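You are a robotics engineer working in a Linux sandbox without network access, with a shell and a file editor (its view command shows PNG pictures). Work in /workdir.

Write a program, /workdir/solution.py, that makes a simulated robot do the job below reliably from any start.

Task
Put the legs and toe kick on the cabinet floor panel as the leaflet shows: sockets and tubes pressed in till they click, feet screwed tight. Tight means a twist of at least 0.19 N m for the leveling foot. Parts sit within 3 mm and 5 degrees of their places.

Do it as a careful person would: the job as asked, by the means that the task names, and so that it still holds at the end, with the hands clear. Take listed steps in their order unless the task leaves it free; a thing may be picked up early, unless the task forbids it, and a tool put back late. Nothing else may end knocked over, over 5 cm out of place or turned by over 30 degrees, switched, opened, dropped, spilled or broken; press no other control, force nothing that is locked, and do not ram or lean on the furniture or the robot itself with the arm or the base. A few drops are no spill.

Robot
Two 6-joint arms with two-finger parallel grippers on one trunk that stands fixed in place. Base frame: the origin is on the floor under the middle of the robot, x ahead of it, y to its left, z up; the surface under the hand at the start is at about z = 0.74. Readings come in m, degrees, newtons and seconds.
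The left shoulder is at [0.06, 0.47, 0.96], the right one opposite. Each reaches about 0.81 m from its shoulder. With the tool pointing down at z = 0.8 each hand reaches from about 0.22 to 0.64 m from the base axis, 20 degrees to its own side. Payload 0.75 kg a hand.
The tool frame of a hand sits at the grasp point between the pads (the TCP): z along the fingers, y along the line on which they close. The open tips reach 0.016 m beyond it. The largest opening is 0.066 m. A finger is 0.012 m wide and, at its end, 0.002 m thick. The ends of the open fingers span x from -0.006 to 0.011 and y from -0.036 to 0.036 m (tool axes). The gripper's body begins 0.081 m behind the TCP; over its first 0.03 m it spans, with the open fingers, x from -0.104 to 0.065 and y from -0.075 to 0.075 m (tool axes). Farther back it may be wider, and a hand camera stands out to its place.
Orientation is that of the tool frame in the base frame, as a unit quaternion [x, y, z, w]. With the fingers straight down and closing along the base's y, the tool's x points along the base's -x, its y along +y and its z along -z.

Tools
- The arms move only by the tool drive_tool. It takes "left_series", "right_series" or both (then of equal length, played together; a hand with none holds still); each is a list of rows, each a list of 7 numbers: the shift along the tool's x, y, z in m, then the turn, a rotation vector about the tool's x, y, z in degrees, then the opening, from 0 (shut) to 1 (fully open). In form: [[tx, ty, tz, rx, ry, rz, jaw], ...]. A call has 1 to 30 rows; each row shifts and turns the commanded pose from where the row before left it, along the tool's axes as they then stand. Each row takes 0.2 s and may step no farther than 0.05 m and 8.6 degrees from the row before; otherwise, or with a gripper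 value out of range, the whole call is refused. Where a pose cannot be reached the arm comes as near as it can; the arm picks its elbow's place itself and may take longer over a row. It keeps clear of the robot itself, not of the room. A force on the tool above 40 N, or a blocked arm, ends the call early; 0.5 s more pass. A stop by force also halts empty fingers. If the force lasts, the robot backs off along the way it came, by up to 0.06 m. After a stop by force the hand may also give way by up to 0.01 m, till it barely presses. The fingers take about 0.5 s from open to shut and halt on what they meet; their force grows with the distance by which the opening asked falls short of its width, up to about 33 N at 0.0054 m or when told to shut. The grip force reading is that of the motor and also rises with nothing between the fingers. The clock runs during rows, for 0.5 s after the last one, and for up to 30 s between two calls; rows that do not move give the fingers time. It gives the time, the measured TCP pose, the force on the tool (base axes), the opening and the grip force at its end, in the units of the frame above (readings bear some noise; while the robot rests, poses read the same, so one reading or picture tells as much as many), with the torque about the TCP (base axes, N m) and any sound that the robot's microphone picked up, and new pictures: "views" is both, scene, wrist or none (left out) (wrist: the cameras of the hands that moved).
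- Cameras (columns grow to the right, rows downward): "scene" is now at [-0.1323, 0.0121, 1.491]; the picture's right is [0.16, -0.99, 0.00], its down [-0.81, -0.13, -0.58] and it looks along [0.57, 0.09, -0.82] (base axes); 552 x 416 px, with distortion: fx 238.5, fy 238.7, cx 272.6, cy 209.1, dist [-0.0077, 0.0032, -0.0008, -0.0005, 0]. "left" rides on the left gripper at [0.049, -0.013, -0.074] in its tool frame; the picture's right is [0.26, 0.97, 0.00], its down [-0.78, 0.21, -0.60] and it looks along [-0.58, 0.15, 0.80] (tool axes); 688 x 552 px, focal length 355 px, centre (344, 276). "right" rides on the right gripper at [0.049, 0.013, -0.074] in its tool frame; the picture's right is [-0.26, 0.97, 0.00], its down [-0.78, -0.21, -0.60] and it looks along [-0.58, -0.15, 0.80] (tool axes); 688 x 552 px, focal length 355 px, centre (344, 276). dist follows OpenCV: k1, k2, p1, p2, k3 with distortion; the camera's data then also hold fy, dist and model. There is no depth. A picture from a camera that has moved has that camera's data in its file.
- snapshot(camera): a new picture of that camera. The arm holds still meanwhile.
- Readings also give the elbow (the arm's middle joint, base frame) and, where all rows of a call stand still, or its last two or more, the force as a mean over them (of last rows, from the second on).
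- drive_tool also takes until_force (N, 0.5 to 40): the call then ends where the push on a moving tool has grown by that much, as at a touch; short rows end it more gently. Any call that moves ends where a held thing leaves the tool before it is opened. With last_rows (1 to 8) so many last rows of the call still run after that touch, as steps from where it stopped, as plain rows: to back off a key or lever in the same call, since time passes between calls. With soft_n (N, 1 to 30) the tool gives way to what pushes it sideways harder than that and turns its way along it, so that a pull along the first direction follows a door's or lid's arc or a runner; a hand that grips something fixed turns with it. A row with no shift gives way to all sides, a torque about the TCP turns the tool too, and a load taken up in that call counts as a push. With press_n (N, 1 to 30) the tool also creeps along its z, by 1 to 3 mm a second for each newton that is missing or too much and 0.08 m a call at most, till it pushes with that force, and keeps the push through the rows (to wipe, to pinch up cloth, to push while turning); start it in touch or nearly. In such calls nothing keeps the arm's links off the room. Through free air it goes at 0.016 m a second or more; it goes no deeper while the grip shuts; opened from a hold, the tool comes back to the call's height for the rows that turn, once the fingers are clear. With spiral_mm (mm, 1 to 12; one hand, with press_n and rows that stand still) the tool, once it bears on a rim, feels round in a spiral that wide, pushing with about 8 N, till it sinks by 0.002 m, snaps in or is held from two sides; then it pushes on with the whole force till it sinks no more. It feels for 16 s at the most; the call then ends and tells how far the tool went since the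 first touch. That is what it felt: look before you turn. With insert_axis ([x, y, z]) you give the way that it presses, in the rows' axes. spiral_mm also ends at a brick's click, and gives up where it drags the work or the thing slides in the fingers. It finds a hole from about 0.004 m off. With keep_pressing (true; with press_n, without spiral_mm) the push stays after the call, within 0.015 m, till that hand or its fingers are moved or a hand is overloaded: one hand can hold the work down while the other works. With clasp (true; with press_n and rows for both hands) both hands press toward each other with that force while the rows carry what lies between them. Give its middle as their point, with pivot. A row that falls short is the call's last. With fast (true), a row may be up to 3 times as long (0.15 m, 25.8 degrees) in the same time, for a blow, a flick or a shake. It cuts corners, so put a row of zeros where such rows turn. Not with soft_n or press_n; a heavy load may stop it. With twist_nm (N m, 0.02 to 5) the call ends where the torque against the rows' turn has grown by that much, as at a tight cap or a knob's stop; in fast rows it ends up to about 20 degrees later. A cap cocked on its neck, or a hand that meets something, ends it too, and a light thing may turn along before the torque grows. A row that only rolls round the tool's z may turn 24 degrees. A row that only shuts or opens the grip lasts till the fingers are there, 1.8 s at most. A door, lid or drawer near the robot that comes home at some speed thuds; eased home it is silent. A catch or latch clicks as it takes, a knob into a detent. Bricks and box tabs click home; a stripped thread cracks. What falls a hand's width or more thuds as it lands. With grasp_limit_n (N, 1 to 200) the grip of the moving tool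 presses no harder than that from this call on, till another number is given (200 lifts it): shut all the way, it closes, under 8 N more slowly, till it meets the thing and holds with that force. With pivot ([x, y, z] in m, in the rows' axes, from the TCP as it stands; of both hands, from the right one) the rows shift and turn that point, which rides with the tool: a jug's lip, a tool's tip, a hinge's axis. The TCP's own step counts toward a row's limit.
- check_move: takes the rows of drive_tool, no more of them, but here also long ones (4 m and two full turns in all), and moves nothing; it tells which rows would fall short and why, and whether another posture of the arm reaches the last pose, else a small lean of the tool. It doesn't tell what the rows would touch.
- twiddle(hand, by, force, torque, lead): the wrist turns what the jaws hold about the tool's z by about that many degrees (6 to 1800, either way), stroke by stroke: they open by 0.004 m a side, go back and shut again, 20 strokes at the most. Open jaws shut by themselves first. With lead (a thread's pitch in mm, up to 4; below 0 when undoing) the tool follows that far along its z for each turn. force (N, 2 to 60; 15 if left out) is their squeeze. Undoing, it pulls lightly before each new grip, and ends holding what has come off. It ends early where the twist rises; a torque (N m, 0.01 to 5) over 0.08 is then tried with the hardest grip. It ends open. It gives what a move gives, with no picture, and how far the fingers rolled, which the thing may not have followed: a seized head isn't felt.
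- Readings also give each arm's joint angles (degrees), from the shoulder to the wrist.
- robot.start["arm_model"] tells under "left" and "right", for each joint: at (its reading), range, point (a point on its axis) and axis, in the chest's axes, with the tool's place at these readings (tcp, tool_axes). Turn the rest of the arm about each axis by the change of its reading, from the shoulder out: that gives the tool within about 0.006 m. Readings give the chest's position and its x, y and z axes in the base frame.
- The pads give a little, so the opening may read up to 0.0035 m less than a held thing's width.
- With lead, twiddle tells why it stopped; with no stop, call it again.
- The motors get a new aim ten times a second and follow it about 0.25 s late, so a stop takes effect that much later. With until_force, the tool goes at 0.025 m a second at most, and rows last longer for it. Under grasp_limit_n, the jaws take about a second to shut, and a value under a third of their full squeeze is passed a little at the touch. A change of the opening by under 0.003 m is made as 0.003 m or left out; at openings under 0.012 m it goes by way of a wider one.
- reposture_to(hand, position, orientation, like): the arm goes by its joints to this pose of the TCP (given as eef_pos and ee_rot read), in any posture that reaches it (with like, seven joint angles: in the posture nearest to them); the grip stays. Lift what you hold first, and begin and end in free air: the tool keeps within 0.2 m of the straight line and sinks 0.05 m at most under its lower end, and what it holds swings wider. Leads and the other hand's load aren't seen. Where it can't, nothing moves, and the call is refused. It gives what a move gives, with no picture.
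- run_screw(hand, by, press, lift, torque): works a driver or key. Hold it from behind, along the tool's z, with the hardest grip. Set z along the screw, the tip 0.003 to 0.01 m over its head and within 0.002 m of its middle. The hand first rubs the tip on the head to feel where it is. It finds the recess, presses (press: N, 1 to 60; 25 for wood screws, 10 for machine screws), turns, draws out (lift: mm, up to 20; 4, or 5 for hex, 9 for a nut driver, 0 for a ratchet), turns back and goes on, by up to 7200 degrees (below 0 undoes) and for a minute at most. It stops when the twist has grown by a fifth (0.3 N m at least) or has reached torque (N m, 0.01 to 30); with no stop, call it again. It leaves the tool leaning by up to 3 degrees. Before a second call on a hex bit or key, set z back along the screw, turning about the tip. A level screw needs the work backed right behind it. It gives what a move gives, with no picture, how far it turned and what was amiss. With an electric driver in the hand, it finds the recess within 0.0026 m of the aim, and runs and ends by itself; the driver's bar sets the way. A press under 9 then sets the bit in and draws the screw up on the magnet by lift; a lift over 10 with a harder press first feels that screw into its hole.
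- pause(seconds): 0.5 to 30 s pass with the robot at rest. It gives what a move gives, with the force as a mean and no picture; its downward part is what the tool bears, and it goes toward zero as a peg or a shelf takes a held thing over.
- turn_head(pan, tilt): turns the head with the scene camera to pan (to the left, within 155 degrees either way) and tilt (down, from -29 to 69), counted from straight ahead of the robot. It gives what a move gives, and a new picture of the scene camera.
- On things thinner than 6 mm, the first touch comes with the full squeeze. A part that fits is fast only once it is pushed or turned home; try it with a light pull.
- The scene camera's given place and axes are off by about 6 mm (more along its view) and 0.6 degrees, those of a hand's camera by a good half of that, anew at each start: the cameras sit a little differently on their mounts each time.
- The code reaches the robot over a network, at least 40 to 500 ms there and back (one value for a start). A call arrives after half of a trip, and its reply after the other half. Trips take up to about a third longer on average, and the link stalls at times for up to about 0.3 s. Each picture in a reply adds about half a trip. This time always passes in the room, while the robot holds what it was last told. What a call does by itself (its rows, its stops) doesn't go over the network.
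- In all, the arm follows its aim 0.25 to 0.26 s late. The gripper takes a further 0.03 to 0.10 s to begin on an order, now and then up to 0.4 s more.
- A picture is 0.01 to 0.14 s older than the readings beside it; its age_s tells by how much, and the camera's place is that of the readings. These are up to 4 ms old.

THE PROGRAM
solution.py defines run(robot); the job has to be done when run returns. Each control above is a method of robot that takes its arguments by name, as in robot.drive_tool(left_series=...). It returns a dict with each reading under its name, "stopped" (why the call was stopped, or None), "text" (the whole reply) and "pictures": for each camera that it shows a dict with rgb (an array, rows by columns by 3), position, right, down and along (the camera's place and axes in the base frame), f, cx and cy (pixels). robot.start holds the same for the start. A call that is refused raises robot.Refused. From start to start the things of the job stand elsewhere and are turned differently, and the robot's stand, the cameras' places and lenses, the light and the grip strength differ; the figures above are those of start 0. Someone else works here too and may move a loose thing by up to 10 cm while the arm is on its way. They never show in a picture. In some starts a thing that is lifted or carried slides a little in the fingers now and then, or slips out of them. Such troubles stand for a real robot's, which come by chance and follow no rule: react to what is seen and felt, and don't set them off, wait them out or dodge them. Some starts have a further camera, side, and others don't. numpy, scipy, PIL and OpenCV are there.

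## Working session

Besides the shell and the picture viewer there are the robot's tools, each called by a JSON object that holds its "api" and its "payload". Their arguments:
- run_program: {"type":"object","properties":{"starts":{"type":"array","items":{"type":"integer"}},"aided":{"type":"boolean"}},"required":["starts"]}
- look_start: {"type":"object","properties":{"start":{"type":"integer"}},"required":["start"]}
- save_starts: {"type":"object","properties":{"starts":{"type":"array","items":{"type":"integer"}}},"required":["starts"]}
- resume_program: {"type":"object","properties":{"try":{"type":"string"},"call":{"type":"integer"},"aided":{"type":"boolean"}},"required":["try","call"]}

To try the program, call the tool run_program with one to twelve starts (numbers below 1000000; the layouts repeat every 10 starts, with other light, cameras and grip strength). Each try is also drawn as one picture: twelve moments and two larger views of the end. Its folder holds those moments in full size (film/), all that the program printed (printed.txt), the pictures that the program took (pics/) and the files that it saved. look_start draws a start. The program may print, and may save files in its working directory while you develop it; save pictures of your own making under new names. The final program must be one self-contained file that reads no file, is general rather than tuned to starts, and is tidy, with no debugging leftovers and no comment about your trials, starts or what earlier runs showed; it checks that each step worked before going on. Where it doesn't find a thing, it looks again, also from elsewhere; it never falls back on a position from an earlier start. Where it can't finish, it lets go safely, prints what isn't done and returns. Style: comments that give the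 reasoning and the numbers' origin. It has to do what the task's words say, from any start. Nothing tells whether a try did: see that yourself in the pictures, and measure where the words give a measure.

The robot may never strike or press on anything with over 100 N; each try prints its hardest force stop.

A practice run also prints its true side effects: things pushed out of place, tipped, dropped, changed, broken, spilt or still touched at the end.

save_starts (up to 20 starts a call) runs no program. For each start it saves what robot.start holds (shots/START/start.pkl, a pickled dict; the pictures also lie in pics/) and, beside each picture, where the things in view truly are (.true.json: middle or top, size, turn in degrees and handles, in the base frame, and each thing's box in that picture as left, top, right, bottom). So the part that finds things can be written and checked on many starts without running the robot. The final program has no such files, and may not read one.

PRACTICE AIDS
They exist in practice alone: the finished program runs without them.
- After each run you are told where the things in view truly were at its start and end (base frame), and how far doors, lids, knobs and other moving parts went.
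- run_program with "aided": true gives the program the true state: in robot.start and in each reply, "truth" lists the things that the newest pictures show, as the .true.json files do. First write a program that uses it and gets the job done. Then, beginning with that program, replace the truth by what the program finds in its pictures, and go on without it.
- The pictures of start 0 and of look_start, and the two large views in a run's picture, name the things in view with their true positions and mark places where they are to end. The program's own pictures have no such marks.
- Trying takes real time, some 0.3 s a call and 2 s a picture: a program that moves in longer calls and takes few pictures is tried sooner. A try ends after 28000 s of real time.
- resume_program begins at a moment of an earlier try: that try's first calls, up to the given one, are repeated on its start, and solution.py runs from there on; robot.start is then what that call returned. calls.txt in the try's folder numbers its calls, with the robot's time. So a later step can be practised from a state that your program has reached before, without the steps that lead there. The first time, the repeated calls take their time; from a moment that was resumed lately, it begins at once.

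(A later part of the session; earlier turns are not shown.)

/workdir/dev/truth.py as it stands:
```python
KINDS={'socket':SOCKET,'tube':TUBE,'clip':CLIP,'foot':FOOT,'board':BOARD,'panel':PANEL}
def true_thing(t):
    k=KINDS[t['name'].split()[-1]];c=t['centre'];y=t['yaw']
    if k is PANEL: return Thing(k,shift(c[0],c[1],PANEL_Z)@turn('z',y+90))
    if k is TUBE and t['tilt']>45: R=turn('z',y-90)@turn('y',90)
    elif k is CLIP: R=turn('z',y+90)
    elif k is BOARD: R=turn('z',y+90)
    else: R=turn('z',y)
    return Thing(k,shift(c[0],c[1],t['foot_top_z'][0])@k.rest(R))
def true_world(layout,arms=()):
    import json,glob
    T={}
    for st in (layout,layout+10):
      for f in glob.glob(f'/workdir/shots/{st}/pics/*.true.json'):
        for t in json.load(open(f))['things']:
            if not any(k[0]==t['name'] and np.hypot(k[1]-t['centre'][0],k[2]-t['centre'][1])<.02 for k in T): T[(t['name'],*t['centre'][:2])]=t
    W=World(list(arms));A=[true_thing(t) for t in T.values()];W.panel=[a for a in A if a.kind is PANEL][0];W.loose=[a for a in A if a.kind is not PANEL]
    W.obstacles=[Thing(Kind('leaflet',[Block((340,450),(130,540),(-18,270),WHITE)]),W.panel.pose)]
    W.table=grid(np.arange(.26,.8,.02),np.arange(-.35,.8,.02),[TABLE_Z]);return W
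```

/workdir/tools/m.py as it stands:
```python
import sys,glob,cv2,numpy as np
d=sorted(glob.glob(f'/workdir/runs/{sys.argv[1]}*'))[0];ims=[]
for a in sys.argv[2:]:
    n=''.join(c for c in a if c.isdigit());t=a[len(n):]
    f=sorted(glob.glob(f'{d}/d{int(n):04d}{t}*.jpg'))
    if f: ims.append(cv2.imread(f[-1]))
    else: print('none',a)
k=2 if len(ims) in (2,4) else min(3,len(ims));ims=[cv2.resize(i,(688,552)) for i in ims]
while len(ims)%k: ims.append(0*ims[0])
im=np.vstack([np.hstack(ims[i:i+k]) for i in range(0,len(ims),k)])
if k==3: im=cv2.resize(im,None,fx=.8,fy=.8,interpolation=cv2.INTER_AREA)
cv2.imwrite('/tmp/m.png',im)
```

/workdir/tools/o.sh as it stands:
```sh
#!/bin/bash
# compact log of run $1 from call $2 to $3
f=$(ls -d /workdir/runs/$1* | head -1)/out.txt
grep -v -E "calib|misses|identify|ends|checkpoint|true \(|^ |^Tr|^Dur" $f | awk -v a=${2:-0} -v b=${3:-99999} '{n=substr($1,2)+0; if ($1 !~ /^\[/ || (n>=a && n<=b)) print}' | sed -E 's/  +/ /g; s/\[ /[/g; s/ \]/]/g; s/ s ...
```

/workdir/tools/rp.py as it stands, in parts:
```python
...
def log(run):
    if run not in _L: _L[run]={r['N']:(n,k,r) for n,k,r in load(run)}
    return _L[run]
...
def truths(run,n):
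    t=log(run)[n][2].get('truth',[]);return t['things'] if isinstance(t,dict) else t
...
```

```bash
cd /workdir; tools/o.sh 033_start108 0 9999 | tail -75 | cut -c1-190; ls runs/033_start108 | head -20
```

```text
[1222 1937s] part clip 0.79 n 158 [-0. -0. -0. -0.3 -0.1 -0.3]
[1222 1937s] clip miss 28.4 -50.8 1 left [1.3 -15.2 16.1 -20.9 158.8 3.7]
[1225 1944s] nudged 0.0308 0.0298 [-0.8 -0. 1.2 0.1 0.2 -0.1]
[1229 1948s] seat 0.85 n 649 [-0.1 0. -0.8 0. -0.1 -0.]
[1229 1948s] part clip 0.80 n 157 [0.1 0. -0.1 -0.3 0.3 -0.4]
[1229 1948s] clip miss 28.5 -51.1 1 left [1.3 -15.2 16.1 -20.9 158.8 3.7]
[1232 1955s] nudged 0.0308 0.0299 [1.7 1.6 0.6 -0.5 0.2 -0.1]
[1236 1960s] seat 0.84 n 639 [-0.1 0.2 -0.9 -0. -0.1 -0.]
[1236 1960s] part clip 0.81 n 162 [-0.1 0.1 -0.1 -0.1 -0.4 -0.2]
[1236 1960s] clip miss 28.6 -51.4 1 left [1.3 -15.2 16.1 -20.9 158.8 3.7]
[1239 1966s] nudged 0.0319 0.0313 [-0.4 1.2 1.3 -0.3 0.2 0.1]
[1241 1969s] == the board left 41.6 False 0 tilts 30.0 30.0
[1243 1973s] head 0.81 n 242 [-0.7 -0.5 0.2 -0. -0. -0.]
[1243 1973s] held board 0.93 n 37 [-0.3 -1.2 -0. 0. 0. -0.1]
[1244 1973s] take board 0.67 n 177 [0.5 0.8 0.4 -0.4 0.1 0.]
[1246 1977s] at grasp [0.4 0.8 0. 0.1 0.1 -0.1] [-2.8 -2.9 2.2]
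[1247 1978s] gripped 0.0157 [-3.8 -4.1 0.8]
[1250 1980s] head 0.80 n 241 [-0.8 -0.6 0.2 -0. -0. -0.]
[1250 1980s] held board 0.87 n 46 [-0. -0.4 -0.8 0.2 0.1 0.]
[1254 1988s] head 0.80 n 240 [-0.8 -0.5 0.2 -0. -0. -0.1]
[1254 1988s] held board 0.84 n 47 [-0. 0.7 3. -0.6 0.1 0.]
[1256 1993s] down [0.4 -0.8 1.9 -0.3 -0. -0.] [3.5 -0.9 5.1]
[1260 2000s] seat 0.84 n 319 [-0.9 -0.3 0. -0.1 -0.1 -0.2]
[1260 2000s] part clip 0.69 n 47 [-0.2 -0. 0.2 -0.3 -0. 0.1]
[1260 2000s] clip miss -0.1 0.6 1 left [-8.3 -15. 14. 177.3 -0. 31.3]
[1262 2003s] seat 0.86 n 381 [-0.5 0.1 0.3 0. -0.1 0.3]
[1262 2003s] part clip 0.78 n 62 [0.5 1. 0.2 0.1 -0.7 0.4]
[1262 2003s] clip miss 28.6 -50.9 1 left [-4.1 -16.6 14. -173.3 -22.8 -30.5]
[1265 2010s] nudged 0.0336 0.0328 [-0.4 0.9 1.6 -0. -0.3 0.]
[1269 2014s] seat 0.86 n 385 [-0.2 -0.1 0.2 -0. -0.1 0.]
[1269 2014s] part clip 0.73 n 56 [-0.2 0.2 -0.2 0. -0.1 0.3]
[1269 2014s] clip miss 28.7 -50.7 1 left [-4.1 -16.6 14. -173.3 -22.8 -30.5]
[1272 2020s] nudged 0.0286 0.0302 [1.2 -1.3 1.2 0.2 0. 0.]
[1276 2025s] seat 0.85 n 378 [0.2 0.3 0.2 0. -0. 0.1]
[1276 2025s] part clip 0.76 n 61 [0. 0.1 -0.7 -0. -0.3 -0.3]
[1276 2025s] clip miss 28.7 -51.0 1 left [-4.1 -16.6 14. -173.3 -22.8 -30.5]
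[1279 2032s] nudged 0.0286 0.0277 [0.6 -1.9 0.4 -0.3 -0.2 -0.4]
[1283 2036s] seat 0.89 n 393 [0.2 0. 0.4 0. -0.1 -0.]
[1283 2036s] part clip 0.74 n 58 [0. -0. -0.5 -0. -0.2 -0.4]
[1283 2036s] clip miss 28.8 -51.3 1 left [-4.1 -16.6 14. -173.3 -22.8 -30.5]
[1286 2042s] nudged 0.0308 0.0307 [0.3 -1. 1. 0.2 0.1 -0.2]
[1290 2046s] seat 0.87 n 385 [-0.2 0.1 0. 0. -0.1 0.]
[1290 2046s] part clip 0.73 n 56 [0. 0. -0.3 0. -0.1 -0.1]
[1290 2046s] clip miss 28.8 -51.4 1 left [-4.1 -16.6 14. -173.3 -22.8 -30.5]
[1293 2053s] nudged 0.0288 0.0286 [-0.2 -2.8 1.6 0.1 -0.2 -0.3]
[1297 2057s] seat 0.86 n 389 [0. -0.1 0.2 -0. -0.1 0.]
[1297 2057s] part clip 0.74 n 56 [-0.1 0. 0.1 0.1 0.1 0.3]
[1297 2057s] clip miss 28.8 -51.1 1 left [-4.1 -16.6 14. -173.3 -22.8 -30.5]
[1301 2065s] nudged 0.0277 0.0277 [1.5 0.3 2.4 -0.1 -0.1 -0.5]
[1305 2069s] seat 0.87 n 384 [0. -0.2 0.4 -0. -0.1 0.]
[1305 2069s] part clip 0.76 n 62 [-0. 0.1 -0.3 0. 0.1 0.]
[1305 2069s] clip miss 28.9 -51.1 1 left [-4.1 -16.6 14. -173.3 -22.8 -30.5]
[1308 2076s] nudged 0.0277 0.0289 [-0.2 -1.4 0.3 0.1 0.1 -0.4]
[1310 2079s] == the board right 6.9 True -10 tilts 30.0 30.0
[1313 2092s] head 0.80 n 239 [-1. -0.4 0.3 -0. -0. -0.1]
[1313 2092s] held board 0.99 n 37 [1.2 -0.3 0.1 0. 0. -0.1]
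[1314 2092s] take board 0.64 n 173 [-0.5 0. 0.8 0.2 0.1 0.1]
[1316 2096s] at grasp [-0.2 1.3 -0.5 0.1 0.2 -0.2] [-7.6 -7.8 1.1]
[1317 2097s] gripped 0.0157 [-6.6 -6.3 1.5]
[1321 2099s] head 0.81 n 239 [-1.1 -0.4 0.3 -0. -0. -0.1]
[1321 2099s] held board 0.95 n 46 [0. 2.9 4.1 -0.3 0.1 0.]
[1325 2110s] head 0.73 n 61 [-1. 0. 0. 0. 0. -0.1]
[1325 2110s] held board 0.98 n 53 [-0.2 -0.6 -0.6 0.2 0.2 0.1]
[1327 2113s] seat 0.93 n 121 [-0.7 -0. -0. 0. -0. -0.2]
[1329 2113s] head 0.69 n 60 [-0.2 0.4 0.1 0. 0. 0.]
[1329 2113s] held board 0.98 n 55 [-0.2 -0.2 -2. 0. 0.2 0.1]
[1332 2119s] over [0.6 -0.4 1.6 0. 0. 0.]
[1334 2122s] sunk [0.5 -0.2 17.7 0.2 -0.2 0.1] [0.6 2.2 -1.5]
[1335 2123s] sunk [-1.5 0.9 10.3 0.3 0.2 0.] [-0.1 1.8 -1.7]
[1336 2124s] sunk [0.8 -1.4 2.5 -0.1 -0.3 0.] [-2.7 -5.9 -1.2]
[1337 2125s] sunk [0.7 2.2 2.1 0. -0.1 0.1] [-4.3 -11.6 -1.3]
[1343 2137s] head 0.77 n 161 [-0.3 -0.1 0.2 -0. -0. 0.]
[1343 2137s] held board 0.90 n 98 [1.1 1.4 0.1 0. 0.1 0.1]
[1343 2137s] DONE the board
[1345 2140s] real 6490 cpu 133
calls.txt
d0005calib.jpg
d0007calib.jpg
d0009calib.jpg
d0011calib.jpg
d0014calib.jpg
d0017calib.jpg
d0020calib.jpg
d0022calib.jpg
d0025calib.jpg
d0028calib.jpg
d0031calib.jpg
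d0033calib.jpg
d0037identify.jpg
d0039identify.jpg
d0041identify.jpg
d0043identify.jpg
d0045identify.jpg
d0048identify.jpg
d0050identify.jpg
```

```bash
cd /workdir && tools/o.sh 033_start108 0 9999 > /tmp/l108.txt; grep -n -E "==|DONE|TROUBLE" /tmp/l108.txt | tail -24 | cut -c1-150; grep -n "clip miss" /tmp/l108.txt | head -8 | cut -c1-150; cat > /tmp/a.py <<'E'
exec(open('/workdir/tools/rp.py').read())
L=log('033_start108');last={}
for n in sorted(L):
    for t in truths('033_start108',n):
        if 'clip' in t.get('name',''):
            m=t.get('middle');k=m[1]>0.17
            if m[2]>0.79 and m[2]<0.81:
                y=[v for a,v in t.items() if 'turn' in a or 'yaw' in a][0]
                if abs(y-last.get(k,999))>1.5: print(n,L[n][0],'left' if k else 'right',m,y)
                last[k]=y
E
python3 /tmp/a.py
```

```text
143:[249 476s] DONE the tube at the rear left
144:[249 476s] == the tube at the front right right 13.8 False 0.0 tilts 20.0 70.0
151:[265 508s] == the tube at the front right right 0.0 True 0.0 tilts 0.0 0.0
166:[286 540s] DONE the tube at the front right
167:[286 540s] == the tube at the front left left 23.9 False 0.0 tilts 30.0 15.0
174:[302 573s] == the tube at the front left left 7.0 True 0.0 tilts 30.0 60.0
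190:[327 606s] DONE the tube at the front left
191:[327 606s] == the clip at the front right left 0.4 True 0.0 tilts 0.0 0.0
207:[350 644s] DONE the clip at the front right
208:[350 644s] == the clip at the front left left 1.3 True 0.0 tilts 20.0 20.0
224:[373 680s] == the clip at the front left left 0.0 True 0.0 tilts 0.0 0.0
241:[398 718s] DONE the clip at the front left
242:[398 718s] == the foot at the rear right right 1.1 True 0.0 tilts 20.0 20.0
352:[634 1079s] DONE the foot at the rear right
353:[634 1079s] == the foot at the rear left left 3.1 True 0.0 tilts 20.0 20.0
453:[823 1350s] DONE the foot at the rear left
454:[823 1350s] == the foot at the front right right 0.0 True 0.0 tilts 0.0 0.0
553:[980 1577s] DONE the foot at the front right
554:[980 1577s] == the foot at the front left right 5.3 False 0.0 tilts 0.0 0.0
561:[995 1604s] == the foot at the front left left 1.3 True 0.0 tilts 10.0 10.0
663:[1189 1885s] DONE the foot at the front left
695:[1241 1969s] == the board left 41.6 False 0 tilts 30.0 30.0
737:[1310 2079s] == the board right 6.9 True -10 tilts 30.0 30.0
757:[1343 2137s] DONE the board
666:[1191 1888s] clip miss 0.1 0.6 1 left [-2.7 -15. 16.1 0. 160. 0.]
669:[1193 1892s] clip miss 2.3 -2.2 1 left [-2.7 -15. 16.1 0. 160. 0.]
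673:[1201 1904s] clip miss 20.0 -32.1 1 left [-2.7 -15. 16.1 0. 160. 0.]
677:[1208 1916s] clip miss 28.6 -50.7 1 left [1.3 -15.2 16.1 -20.9 158.8 3.7]
681:[1215 1927s] clip miss 28.4 -50.5 1 left [1.3 -15.2 16.1 -20.9 158.8 3.7]
685:[1222 1937s] clip miss 28.4 -50.8 1 left [1.3 -15.2 16.1 -20.9 158.8 3.7]
689:[1229 1948s] clip miss 28.5 -51.1 1 left [1.3 -15.2 16.1 -20.9 158.8 3.7]
693:[1236 1960s] clip miss 28.6 -51.4 1 left [1.3 -15.2 16.1 -20.9 158.8 3.7]Traceback (most recent call last):
  File "/tmp/a.py", line 6, in <module>
    m=t.get('middle');k=m[1]>0.17
                        ~^^^
TypeError: 'NoneType' object is not subscriptable
```

```bash
cd /workdir && sed -n 664,680p /tmp/l108.txt | cut -c1-170; cat > /tmp/a.py <<'E'
exec(open('/workdir/tools/rp.py').read())
R='033_start108';L=log(R)
print(truths(R,1193)[:2])
for n in range(1191,1210):
    nm,k,r=L[n]
    c=[t for t in truths(R,n) if 'clip' in str(t)]
    s={a:(len(v) if 'series' in a else v) for a,v in k.items()}
    print(n,nm,s,np.round(r['left_eef_pos'],4),r['left_finger_gap'],r['left_ft_force'],r.get('stopped'),[list(t.values())[1:4] for t in c if True][:2] if nm=='snapshot' else '')
E
python3 /tmp/a.py | cut -c1-330; python3 tools/m.py 033_start108 1193part 1201part 1208part
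```

```text
[1191 1888s] seat 0.85 n 831 [-0.1 -0.4 -0.7 -0.1 -0.1 -0.1]
[1191 1888s] part clip 0.76 n 103 [0.6 0. -0.2 -0. 0.1 -0.6]
[1191 1888s] clip miss 0.1 0.6 1 left [-2.7 -15. 16.1 0. 160. 0.]
[1193 1892s] seat 0.85 n 733 [0.4 0.2 -0.5 -0. -0.2 0.1]
[1193 1892s] part clip 0.61 n 84 [0.7 0.1 -0.3 -0.3 0.2 -3.]
[1193 1892s] clip miss 2.3 -2.2 1 left [-2.7 -15. 16.1 0. 160. 0.]
[1197 1900s] nudged 0.0308 0.031 [-1. -1.5 1.3 0.1 -0.3 -0.2]
[1201 1904s] seat 0.86 n 719 [-0.2 0.2 -0.5 -0.1 -0.1 -0.1]
[1201 1904s] part clip 0.62 n 98 [-0.3 0. 0.2 -0.3 0. -29.9]
[1201 1904s] clip miss 20.0 -32.1 1 left [-2.7 -15. 16.1 0. 160. 0.]
[1204 1912s] nudged 0.0277 0.0285 [-1. 2. 2.2 -0.1 0.4 -0.3]
[1208 1916s] seat 0.86 n 631 [-0.5 -0.4 -0.5 -0.1 -0.1 0.1]
[1208 1916s] part clip 0.83 n 166 [-0.6 -0.5 0.5 -0.4 0.2 -18.6]
[1208 1916s] clip miss 28.6 -50.7 1 left [1.3 -15.2 16.1 -20.9 158.8 3.7]
[1211 1923s] nudged 0.0277 0.0273 [0.4 4.4 1.1 -0.5 0.4 -0.2]
[1215 1927s] seat 0.84 n 635 [0.1 0.1 -0.5 -0.1 -0.1 -0.1]
[1215 1927s] part clip 0.77 n 156 [-0.1 -0.2 0.4 -0.4 0. 0.2]
[{'name': 'cabinet floor panel', 'centre': [0.35, 0.168, 0.749], 'size': [0.38, 0.26, 0.018], 'yaw': -91.0, 'tilt': 0, 'foot_top_z': [0.74, 0.758]}, {'name': 'toe kick clip', 'centre': [0.273, 0.035, 0.803], 'size': [0.044, 0.059, 0.034], 'yaw': -91.0, 'tilt': 0, 'foot_top_z': [0.786, 0.82]}]Traceback (most recent call last):
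  File "/tmp/a.py", line 8, in <module>
    print(n,nm,s,np.round(r['left_eef_pos'],4),r['left_finger_gap'],r['left_ft_force'],r.get('stopped'),[list(t.values())[1:4] for t in c if True][:2] if nm=='snapshot' else '')
                          ~^^^^^^^^^^^^^^^^
KeyError: 'left_eef_pos'
```

View /tmp/m.png

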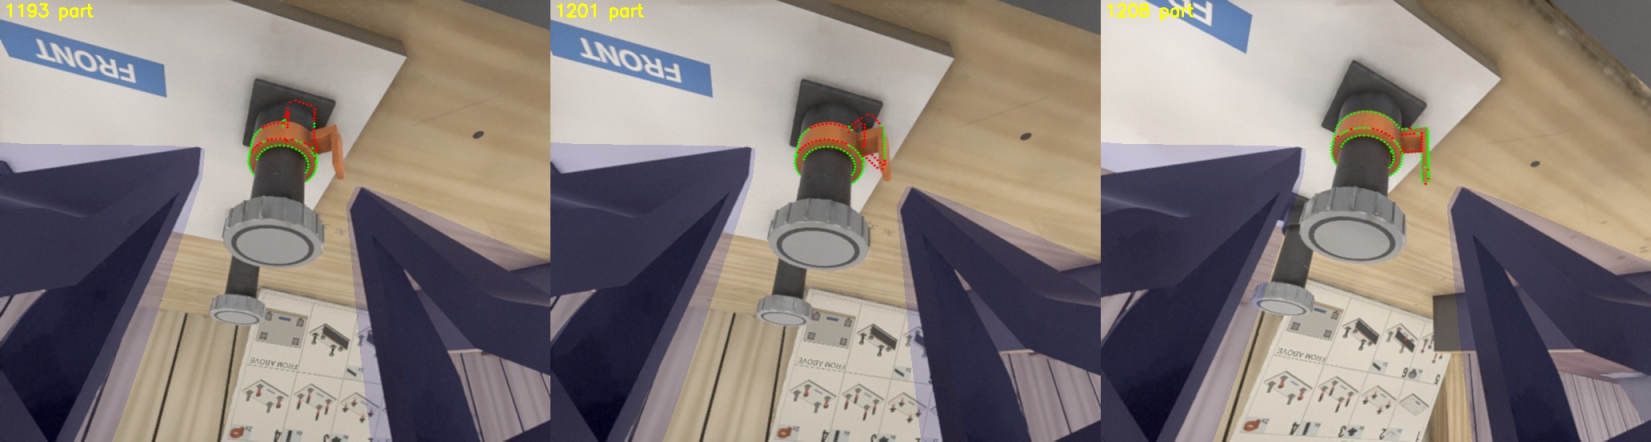

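```bash
cd /workdir && cat > /tmp/a.py <<'E'
exec(open('/workdir/tools/rp.py').read())
R='033_start108';L=log(R);last={}
for n in sorted(L):
    for t in truths(R,n):
        c=t.get('centre')
        if c and ('clip' in t['name'] or 'tube' in t['name']) and 0.79<c[2]<0.81 and c[0]<0.33 and c[1]>0.25 and c[1]<0.35:
            k=t['name']
            if abs(t['yaw']-last.get(k,999))>1.5: print(n,L[n][0],k,c,t['yaw']);last[k]=t['yaw']
E
python3 /tmp/a.py | cut -c1-200 | tail -40
```

```text
322 drive_tool leg tube [0.294, 0.303, 0.807] -92.0
366 drive_tool toe kick clip [0.289, 0.313, 0.809] -157.0
368 drive_tool toe kick clip [0.289, 0.311, 0.803] -149.0
379 drive_tool toe kick clip [0.289, 0.311, 0.803] -152.0
393 drive_tool toe kick clip [0.286, 0.312, 0.803] -143.0
```

```bash
cd /workdir && sed -n 207,243p /tmp/l108.txt | cut -c1-170; ls runs/033_start108 | grep -E "^d03[5-9]" | tr '\n' ' '
```

```text
[350 644s] DONE the clip at the front right
[350 644s] == the clip at the front left left 1.3 True 0.0 tilts 20.0 20.0
[352 649s] take clip 0.66 n 194 [-0.9 0.1 0.4 -0. -0. 2.9]
[355 654s] at grasp [1.1 1. 1. -0. 0.3 -0.3] [3.2 0.6 -4.1]
[356 656s] gripped 0.0414 [2.2 0.4 0.5]
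[358 657s] held clip 0.64 n 236 [0.3 0.2 1. -0.4 0.2 -24.]
[360 663s] held clip 0.96 n 284 [0.1 0. -0. 0.1 -0.1 -8.]
[360 663s] seat 0.87 n 173 [0.2 -0.4 0.3 0.1 0.1 0.]
[363 668s] over [0.2 0.6 4.1 0. 0. 0.]
[365 670s] wiggle [-1.2 0.3 -4.1 0.2 -0.2 -0.5] [0.5 0.2 0.4]
[366 672s] slid [-0.7 0.4 7.9 -0.1 0.2 -0.] [1.8 -2.8 2.9]
[367 672s] held clip 0.77 n 89 [-0.1 -0.1 0.1 0.1 0.1 -8.]
[367 672s] seat 0.80 n 198 [0.4 -0.2 0.4 -0.1 -0.1 0.1]
[368 675s] slid [-0.3 -0.9 0.5 -0.6 0.1 -0.1] [-0.4 4.2 16.7]
[373 680s] seat 0.89 n 273 [-0.1 0.5 0.4 -0. 0. -0.1]
[373 680s] part clip 0.50 n 69 [-0.1 -0.8 0.1 0. -0.1 24.1]
[373 680s] off [-0.1 -0.8 1.2 0.1 0. 24.1]
[373 680s] == the clip at the front left left 0.0 True 0.0 tilts 0.0 0.0
[375 686s] take clip 0.62 n 102 [0. 0.4 0.3 -0.1 0.1 -6.6]
[378 690s] at grasp [-0.1 -0.9 0.5 0.3 -0.1 0.4] [0.1 -0.1 1.1]
[379 692s] gripped 0.0426 [-0.6 0.4 8.]
[383 695s] held clip 0.73 n 261 [-1. 0.1 -0.2 -0.3 0.3 -25.]
[385 697s] held clip 0.73 n 259 [-0. -0. 0. -0. -0. -1.1]
[385 697s] seat 0.88 n 435 [-1.8 -0.5 -0.3 0. 0.1 0.1]
[387 701s] over [-0. 0.1 5.2 0. 0. 0.]
[389 703s] wiggle [-0.3 0. -2.4 0.1 0.3 -0.2] [0.4 -0.3 0.9]
[390 705s] wiggle [-0.4 0.5 -5.4 0.2 0.4 -0.2] [4.3 -2.1 3.1]
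[391 707s] slid [-0.6 1.1 8.2 0. -0.1 0.1] [4.9 -2.6 3.7]
[392 707s] held clip 0.54 n 108 [-0.1 -0.1 0.1 -0.1 0.7 -0.6]
[392 707s] seat 0.74 n 319 [-0.2 0.2 0. 0. -0. 0.1]
[393 713s] slid [-0.9 1.2 0.9 0.2 0.5 -0.3] [1.9 1.9 19.2]
[398 718s] seat 0.85 n 564 [-0.5 0.4 -0.1 0. -0.1 0.1]
[398 718s] part clip 0.69 n 112 [-0.5 0.7 0.5 0.4 0.9 0.8]
[398 718s] off [-0.7 0.8 1.8 1. 0. 0.8]
[398 718s] DONE the clip at the front left
[398 718s] == the foot at the rear right right 1.1 True 0.0 tilts 20.0 20.0
[401 728s] take foot 0.94 n 270 [0. -1.2 1.1 -0.1 0. 0.]
d0350part.jpg d0350seat.jpg d0352take.jpg d0358held.jpg d0360held.jpg d0360seat.jpg d0367held.jpg d0367seat.jpg d0373part.jpg d0373seat.jpg d0375take.jpg d0383held.jpg d0385held.jpg d0385seat.jpg d0392held.jpg d0392seat.jpg d0398part.jpg d0398seat.jpg 
```

```bash
cd /workdir && cat tools/m.py; python3 tools/m.py 033_start108 352take 358held 360held 367held 373part 375take 383held 385held 398part
```

```text
import sys,glob,cv2,numpy as np
d=sorted(glob.glob(f'/workdir/runs/{sys.argv[1]}*'))[0];ims=[]
for a in sys.argv[2:]:
    n=''.join(c for c in a if c.isdigit());t=a[len(n):]
    f=sorted(glob.glob(f'{d}/d{int(n):04d}{t}*.jpg'))
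    if f: ims.append(cv2.imread(f[-1]))
    else: print('none',a)
k=2 if len(ims) in (2,4) else min(3,len(ims));ims=[cv2.resize(i,(688,552)) for i in ims]
while len(ims)%k: ims.append(0*ims[0])
im=np.vstack([np.hstack(ims[i:i+k]) for i in range(0,len(ims),k)])
if k==3: im=cv2.resize(im,None,fx=.8,fy=.8,interpolation=cv2.INTER_AREA)
cv2.imwrite('/tmp/m.png',im)
```

View /tmp/m.png

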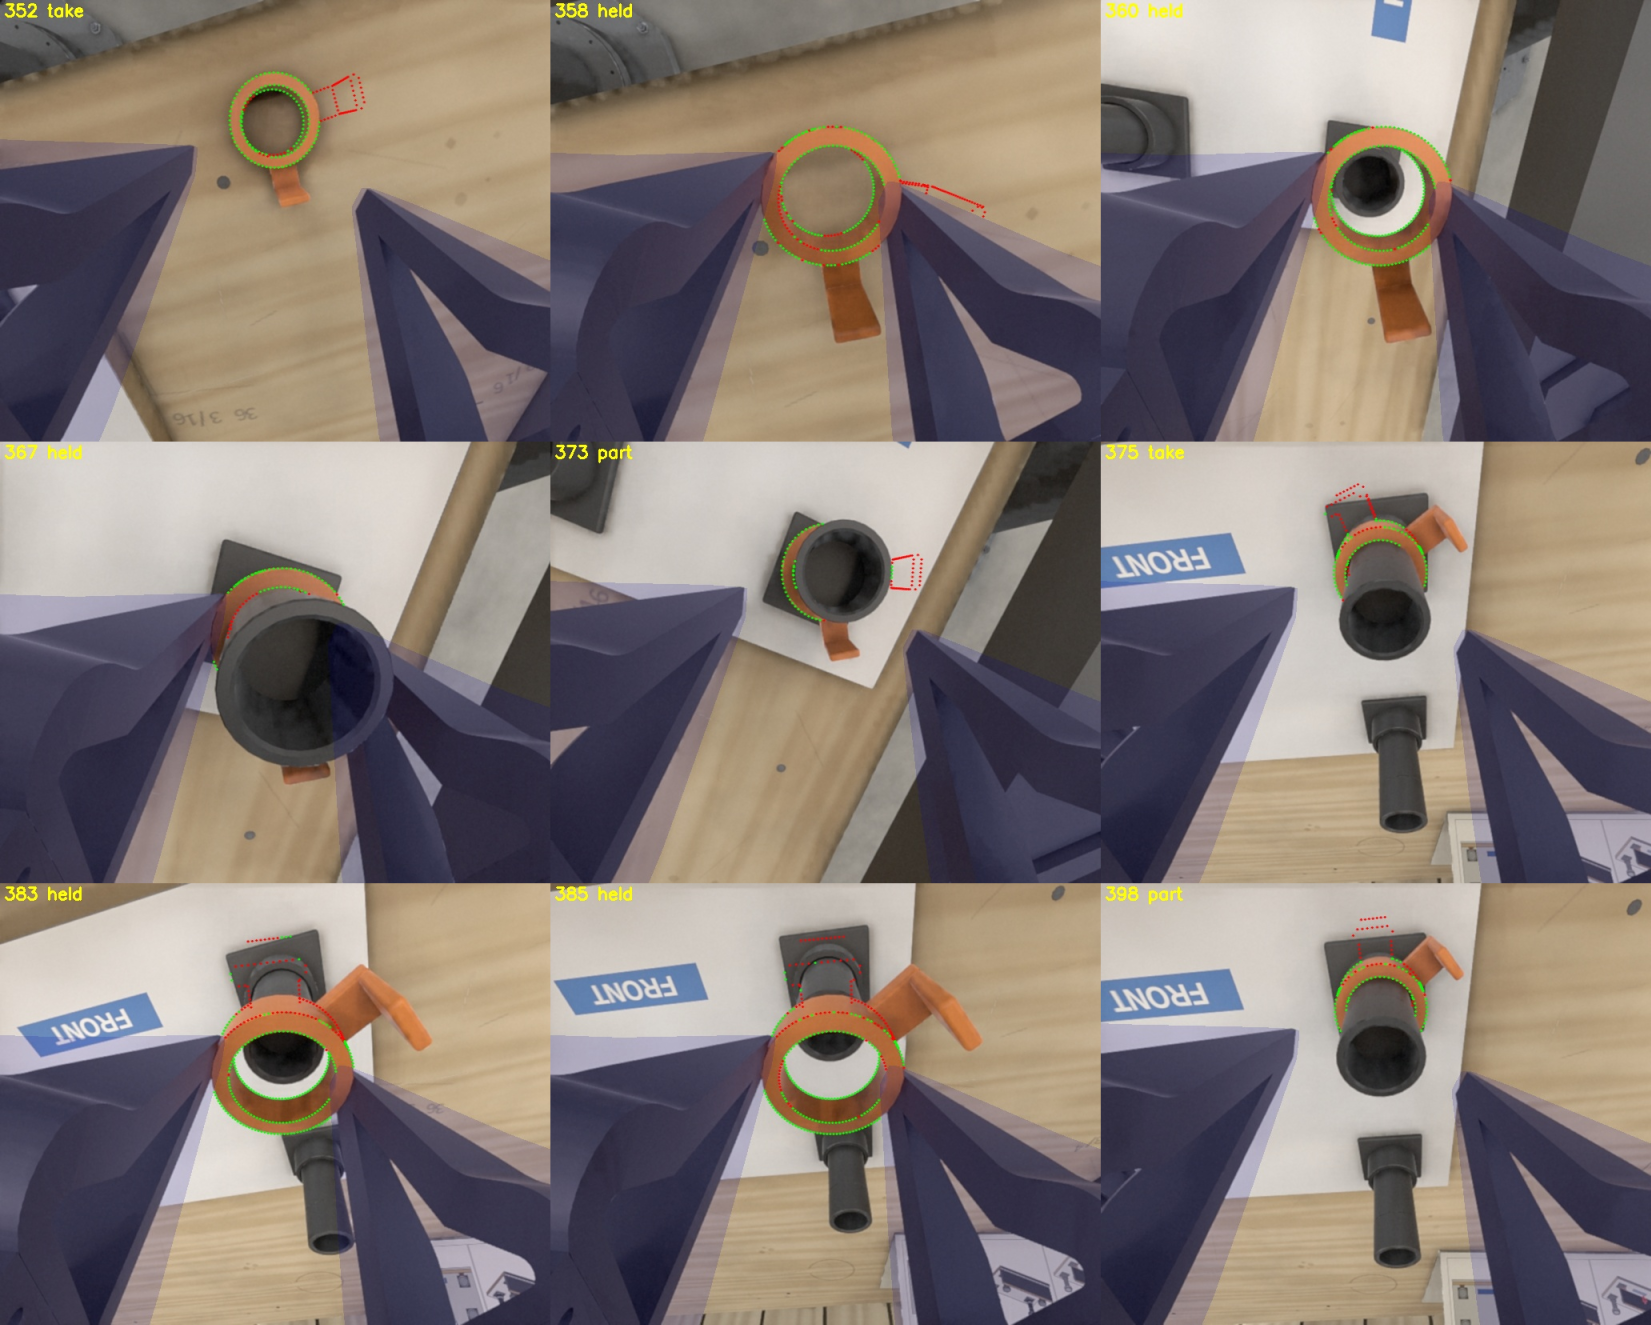

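```bash
cd /workdir && cat src/25_parts.py src/30_vision.py
```

```text
# The kit, measured in pictures (mm). Each part's frame has z along the leg.
LEGS = [(-66, -135), (-66, 135), (82, -135), (82, 135)]     # the front pair first
PEGS = grid([-19, 19], [-19, 19])
EDGING = (150, 125, 90)
PANEL = Kind("panel", [Block((-130, 130), (-190, 190), (-18, 0), WHITE, sides=(EDGING, EDGING)),
                       Block((-85, -61), (-50, 50), (0, 0.02), BLUE)]
             + [Ring(9.5, (0, 0.02), HOLE, centre=peg + leg) for leg in LEGS for peg in PEGS])
SOCKET = Kind("socket", [Block((-27.7, 27.7), (-27.7, 27.7), (10, 15), BLACK), Ring(41.6, (15, 38.8), BLACK, bore=32.7)]
              + [Ring(9, (0, 10), BLACK, centre=peg) for peg in PEGS],
              symmetry=90, width=0.042, holds=[(28, 10, 0)], tumbles=(67, 106))
TUBE = Kind("tube", [Ring(31.6, (0, 61), BLACK), Ring(31.6, (61, 85), BLACK, bore=25)],
            symmetry=0, width=0.032, holds=[(62, 12, 0), (42, 12, 0.5), (23, 12, 1), (42, 4, 4)], rests=(0, 90))
CLIP = Kind("clip", [Ring(44, (0, 14.2), ORANGE, bore=33.4), Block((-34, -20), (-7.2, 7.2), (0, 5), ORANGE),
                     Block((-37.5, -34), (-7, 7), (0, 32.3), ORANGE)],
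            width=0.044, holds=[(9, 6, 0)])
FOOT = Kind("foot", [Ring(51, (20, 34), GREY), Ring(23.5, (0, 20), (120, 120, 122)),
                     Ring(43.3, (34, 34.02), RUBBER, bore=37.5)],
            symmetry=0, width=0.052, holds=[(27, 11, 0)], tumbles=(55.5, 90))
BOARD = Kind("board", [Block((-8, 8), (-190, 190), (0, 98), WOOD, sides=(SLATE, WOOD))] + [
    block for y in (-135, 135) for block in (Block((14.8, 17.2), (y - 12.9, y + 12.9), (39, 62), ORANGE),
                                             Block((8, 14.8), (y - 12.9, y - 9.6), (39, 62), ORANGE),
                                             Block((8, 14.8), (y + 9.6, y + 12.9), (39, 62), ORANGE))],
    width=0.016, holds=[(72, 12, 0), (82, 10, 1)])
PANEL_Z = TABLE_Z + 0.018


# ---------------------------------------------------------------------------
# Seeing: shapes are fitted to the edges in a picture
# ---------------------------------------------------------------------------

GAMMA = 2.2


class View:
    """A picture with the pose of its camera. `hidden` marks the fingers."""

    def __init__(self, picture, pose):
        # Lenses blur the light, not the coded values: edges lie true in the former.
        self.light = cv2.GaussianBlur((picture["rgb"].astype(np.float32) / 255) ** GAMMA, (0, 0), 0.6)
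        self.rgb = 255 * self.light ** (1 / GAMMA)
        self.pose = pose
        self.focal = np.array([picture["f"], picture.get("fy", picture["f"])])
        self.centre = np.array([picture["cx"], picture["cy"]]) - 0.5
        self.lens = picture.get("dist")
        self.hidden = np.zeros(self.rgb.shape[:2], bool)
        self.blurred = lru_cache(lambda blur: cv2.GaussianBlur(self.rgb, (0, 0), blur))

    @property
    def eye(self):
        return self.pose[:3, 3]

    def project(self, points):
        """Pixels of points; those behind or far beside the camera land outside."""
        local = (points - self.eye) @ self.pose[:3, :3]
        xy = local[..., :2] / np.maximum(local[..., 2:], 1e-4)
        if self.lens is not None:
            k1, k2, p1, p2, k3 = self.lens
            x, y = np.clip(xy[..., 0], -2, 2), np.clip(xy[..., 1], -2, 2)
            r = x * x + y * y
            xy = xy * (1 + r * (k1 + r * (k2 + r * k3)))[..., None] + np.stack(
                [2 * p1 * x * y + p2 * (r + 2 * x * x), p1 * (r + 2 * y * y) + 2 * p2 * x * y], -1)
        return xy * self.focal + self.centre

    def shows(self, pixels, border=4):
        height, width = self.hidden.shape
        inside = np.all((pixels > border) & (pixels < [width - 1 - border, height - 1 - border]), -1)
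        return inside & ~lookup(self.hidden, pixels)


def lookup(image, pixels):
    u = np.clip(pixels[..., 0] + 0.5, 0, image.shape[1] - 1).astype(int)
    v = np.clip(pixels[..., 1] + 0.5, 0, image.shape[0] - 1).astype(int)
    return image[v, u]


def cast(eye, rays, things):
    """What unit rays meet first: distance, colour and index of the thing (-1: the table)."""
    depth = np.full(len(rays), np.inf)
    colour, owner = np.tile(np.array(WOOD, float), (len(rays), 1)), np.full(len(rays), -1)
    for index, thing in enumerate(things):
        near = np.nonzero(norm(np.cross(rays, thing.middle - eye)) < thing.kind.radius)[0]
        if not len(near):
            continue
        R = thing.pose[:3, :3]
        local_eye, local_rays = (eye - thing.pose[:3, 3]) @ R, rays[near] @ R
        for solid in thing.kind.solids:
            t, normal, paint = solid.hit(local_eye, local_rays)
            first = t < depth[near]
            # The light comes from above: walls are about 0.6 times as bright as tops.
            shade = 0.6 + 0.4 * np.maximum(normal[first] @ R[2], -0.3)
            depth[near[first]], colour[near[first]], owner[near[first]] = t[first], paint[first] * shade[:, None], index
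    return depth, colour, owner


@dataclass
class Edges:
    """Points on the edges that a view should show."""
    points: np.ndarray
    normals: np.ndarray     # across the edge, in the picture
    change: np.ndarray      # of the colour along the normal
    either: np.ndarray      # where only its size counts, not its sense

    def match(self, changes):
        """Seen changes of the colour (last but one axis: the points), as shares of the expected ones."""
        return np.where(self.either, 0.8 * norm(changes), np.sum(changes * unit(self.change), -1)) / norm(self.change)

    @property
    def trust(self):
        """Faint edges, as between two black faces, come and go with the light."""
        return np.clip(norm(self.change) / 130, 0, 1) ** 1.5


def expected_edges(view, things, others=(), spacing=3.0):
    """The visible edges of `things`, about `spacing` pixels apart."""
    pieces = []
    for thing in things:
        eye = apply(inv(thing.pose), view.eye[None])[0]
        step = spacing * norm(thing.middle - view.eye) / view.focal[0]
        pieces += [(apply(thing.pose, points), along @ thing.pose[:3, :3].T)
                   for solid in thing.kind.solids for points, along in solid.edges(eye, step)]
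    points, along = map(np.concatenate, zip(*pieces))
    keep = view.shows(view.project(points))
    points, along = points[keep], along[keep]
    rays, reach = unit(points - view.eye), norm(points - view.eye)
    across = unit(np.cross(rays, along)) * 0.8 / view.focal[0]
    depth, colour, owner = cast(view.eye, unit(np.concatenate([rays, rays + across, rays - across])), [*things, *others])
    depth, colour, owner = depth.reshape(3, -1), colour.reshape(3, -1, 3), owner.reshape(3, -1)
    pixels = view.project(points)
    tangents = unit(view.project(points + 1e-4 * along) - pixels)
    normals = tangents[:, ::-1] * [1, -1]
    normals *= np.sign(np.sum(normals * (view.project(points + across * reach[:, None]) - pixels), 1))[:, None]
    # Close under a thing, its shadow takes about half of the table's light.
    colour *= np.where(owner < 0, np.clip(0.55 + (points[:, 2] - TABLE_Z) / 0.05, 0.55, 1), 1)[..., None]
    change = colour[1] - colour[2]
    # Two faces of one colour differ by their light alone, which the hand's shadow may even out.
    plain = (owner[1] == owner[2]) & (norm(unit(colour[1]) - unit(colour[2])) < 1e-3)
    change[plain] = unit(change[plain]) * np.minimum(norm(change[plain]), 55)[:, None]
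    # Orange and grey may be lighter or darker than the wood behind them. And short
    # of the table's edge there is the robot's stand, which is as dark as the parts.
    orange, grey = ((angle(colour[1:], np.array(paint)) < 0.01).any(0) for paint in (ORANGE, GREY))
    ground = view.eye[0] + rays[:, 0] * (TABLE_Z - view.eye[2]) / np.minimum(rays[:, 2], -0.01)
    either = (owner[1:] < 0).any(0) & (orange | grey | (ground < TABLE_EDGE))
    change[either] = unit(change[either]) * np.where(orange[either], 130, 80)[:, None]
    keep = (depth[0] > reach - 0.0004) & (norm(change) > 20) & (norm(np.cross(rays, along)) > 0.25)
    # A block's hidden and seen edges may coincide in the picture: keep one of them.
    keep[keep] &= np.isin(np.arange(keep.sum()), np.unique(np.round(pixels[keep]), axis=0, return_index=True)[1])
    return Edges(points[keep], normals[keep], change[keep], either[keep])


def find_edges(view, edges, scale):
    """For each point, how far along its normal the picture has such an edge (NaN: none)."""
    if not len(edges.points):
        return np.zeros(0)
    offsets = span(2 * scale + 2, 0.5)
    pixels = view.project(edges.points)[:, None] + offsets[:, None] * edges.normals[:, None]
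    sideways = edges.normals[:, None, ::-1] * [1, -1]
    light = sum(cv2.remap(view.light, (pixels + k * sideways).astype(np.float32), None, cv2.INTER_LINEAR,
                          borderMode=cv2.BORDER_REPLICATE) for k in (-1.2, 0, 1.2)) / 3

    def rise(profile):
        """Over 2 pixels."""
        return edges.match(np.swapaxes(profile[:, 4:] - profile[:, :-4], 0, 1)).T

    steep, strength, offsets = rise(light), rise(255 * light ** (1 / GAMMA))[:, 1:-1], offsets[3:-3]
    left, mid, right = steep[:, :-2], steep[:, 1:-1], steep[:, 2:]
    peak = (mid > left) & (mid >= right) & (strength > 0.1) & ~lookup(view.hidden, pixels[:, 3:-3])
    merit = peak * np.minimum(strength, 0.6) * np.exp(-0.5 * (offsets / scale) ** 2)
    best = np.arange(len(merit)), merit.argmax(1)
    fine = 0.25 * (left[best] - right[best]) / np.minimum(left[best] - 2 * mid[best] + right[best], -1e-12)
    return np.where(merit[best] > 0, offsets[best[1]] + fine, np.nan)


@dataclass
class Fit:
    move: np.ndarray        # takes the things to where they are seen
    found: float            # edge points that the pictures confirm, weighed by their trust
    sought: float

    @property
    def share(self):
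        return self.found / max(self.sought, 1)

    @property
    def merit(self):
        return self.found - 0.7 * (self.sought - self.found)


def fit(views, things, others, frame, sigma, scales=(4, 2, 1.2), start=np.eye(4)):
    """Move `things` as one body so that their edges meet those in the views.

    `sigma` tells how far they may be off along and about the axes of `frame`;
    `scales` are the search widths of the rounds, in pixels."""
    sigma = np.asarray(sigma, float)
    step = to_step(inv(frame) @ start @ frame)
    for scale in scales:
        here = frame @ from_step(step)
        moved = [thing.moved(here @ inv(frame)) for thing in things]
        slopes, gaps, trusts = [], [], []
        for view in views:
            edges = expected_edges(view, moved, others)
            pixels = view.project(edges.points)
            pull = np.stack([np.sum((view.project(edges.points + 1e-5 * axis) - pixels) * edges.normals, 1)
                             for axis in frame[:3, :3].T], 1) / 1e-5
            lever = (edges.points - here[:3, 3]) @ frame[:3, :3]
            slopes.append(np.hstack([pull, np.radians(np.cross(lever, pull))]))
            gaps.append(find_edges(view, edges, scale))
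            trusts.append(edges.trust)
        gap, trust = np.concatenate(gaps), np.concatenate(trusts)
        seen = ~np.isnan(gap)
        J, gap = np.concatenate(slopes)[seen] * sigma, gap[seen]
        change = np.zeros(6)
        for width in np.array([2, 1, 0.6, 0.4, 0.4]) * scale:
            # Neighbouring points err together, so each counts as good to a pixel only.
            weight = trust[seen] * (1 + ((gap - J @ change) / width) ** 2) ** -2 / max(1, scale / 2) ** 2
            information = J.T @ (J * weight[:, None]) + np.eye(6)
            change = np.linalg.solve(information, J.T @ (gap * weight) - step / sigma)
        step = step + change * sigma
    return Fit(frame @ from_step(step) @ inv(frame), trust[seen] @ (np.abs(gap - J @ change) < scale * 0.8), trust.sum())


def best_moves(view, things, others, moves, blur, count):
    """Those of many small moves that lay the things' edges best on the picture's, and how well."""
    edges = expected_edges(view, things, others, spacing=2 * blur)
    if not len(edges.points):
        return moves[:1], [0.0]
    smooth = view.blurred(blur)
    pixels = view.project(apply(moves, edges.points))
    step = blur * edges.normals
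    rise = edges.match(lookup(smooth, pixels + step) - lookup(smooth, pixels - step))
    merit = (np.clip(rise, -0.4, 0.4) - 0.12) * view.shows(pixels) @ edges.trust
    chosen = []
    for index in np.argsort(-merit)[:300]:
        if all(norm(pixels[index] - pixels[other]).mean() > 2 * blur for other in chosen):
            chosen.append(index)
        if len(chosen) == count:
            break
    return moves[chosen], merit[chosen]


def search(views, things, others, frame, sigma, steps, blur=3.0, count=3):
    """Like fit, from the best of many steps of `frame` in the first view."""
    moves, _ = best_moves(views[0], things, others, frame @ from_step(steps) @ inv(frame), blur, count)
    return max((fit(views, things, others, frame, sigma, (2 * blur, blur, 2, 1.2), move) for move in moves),
               key=lambda result: result.merit)
```

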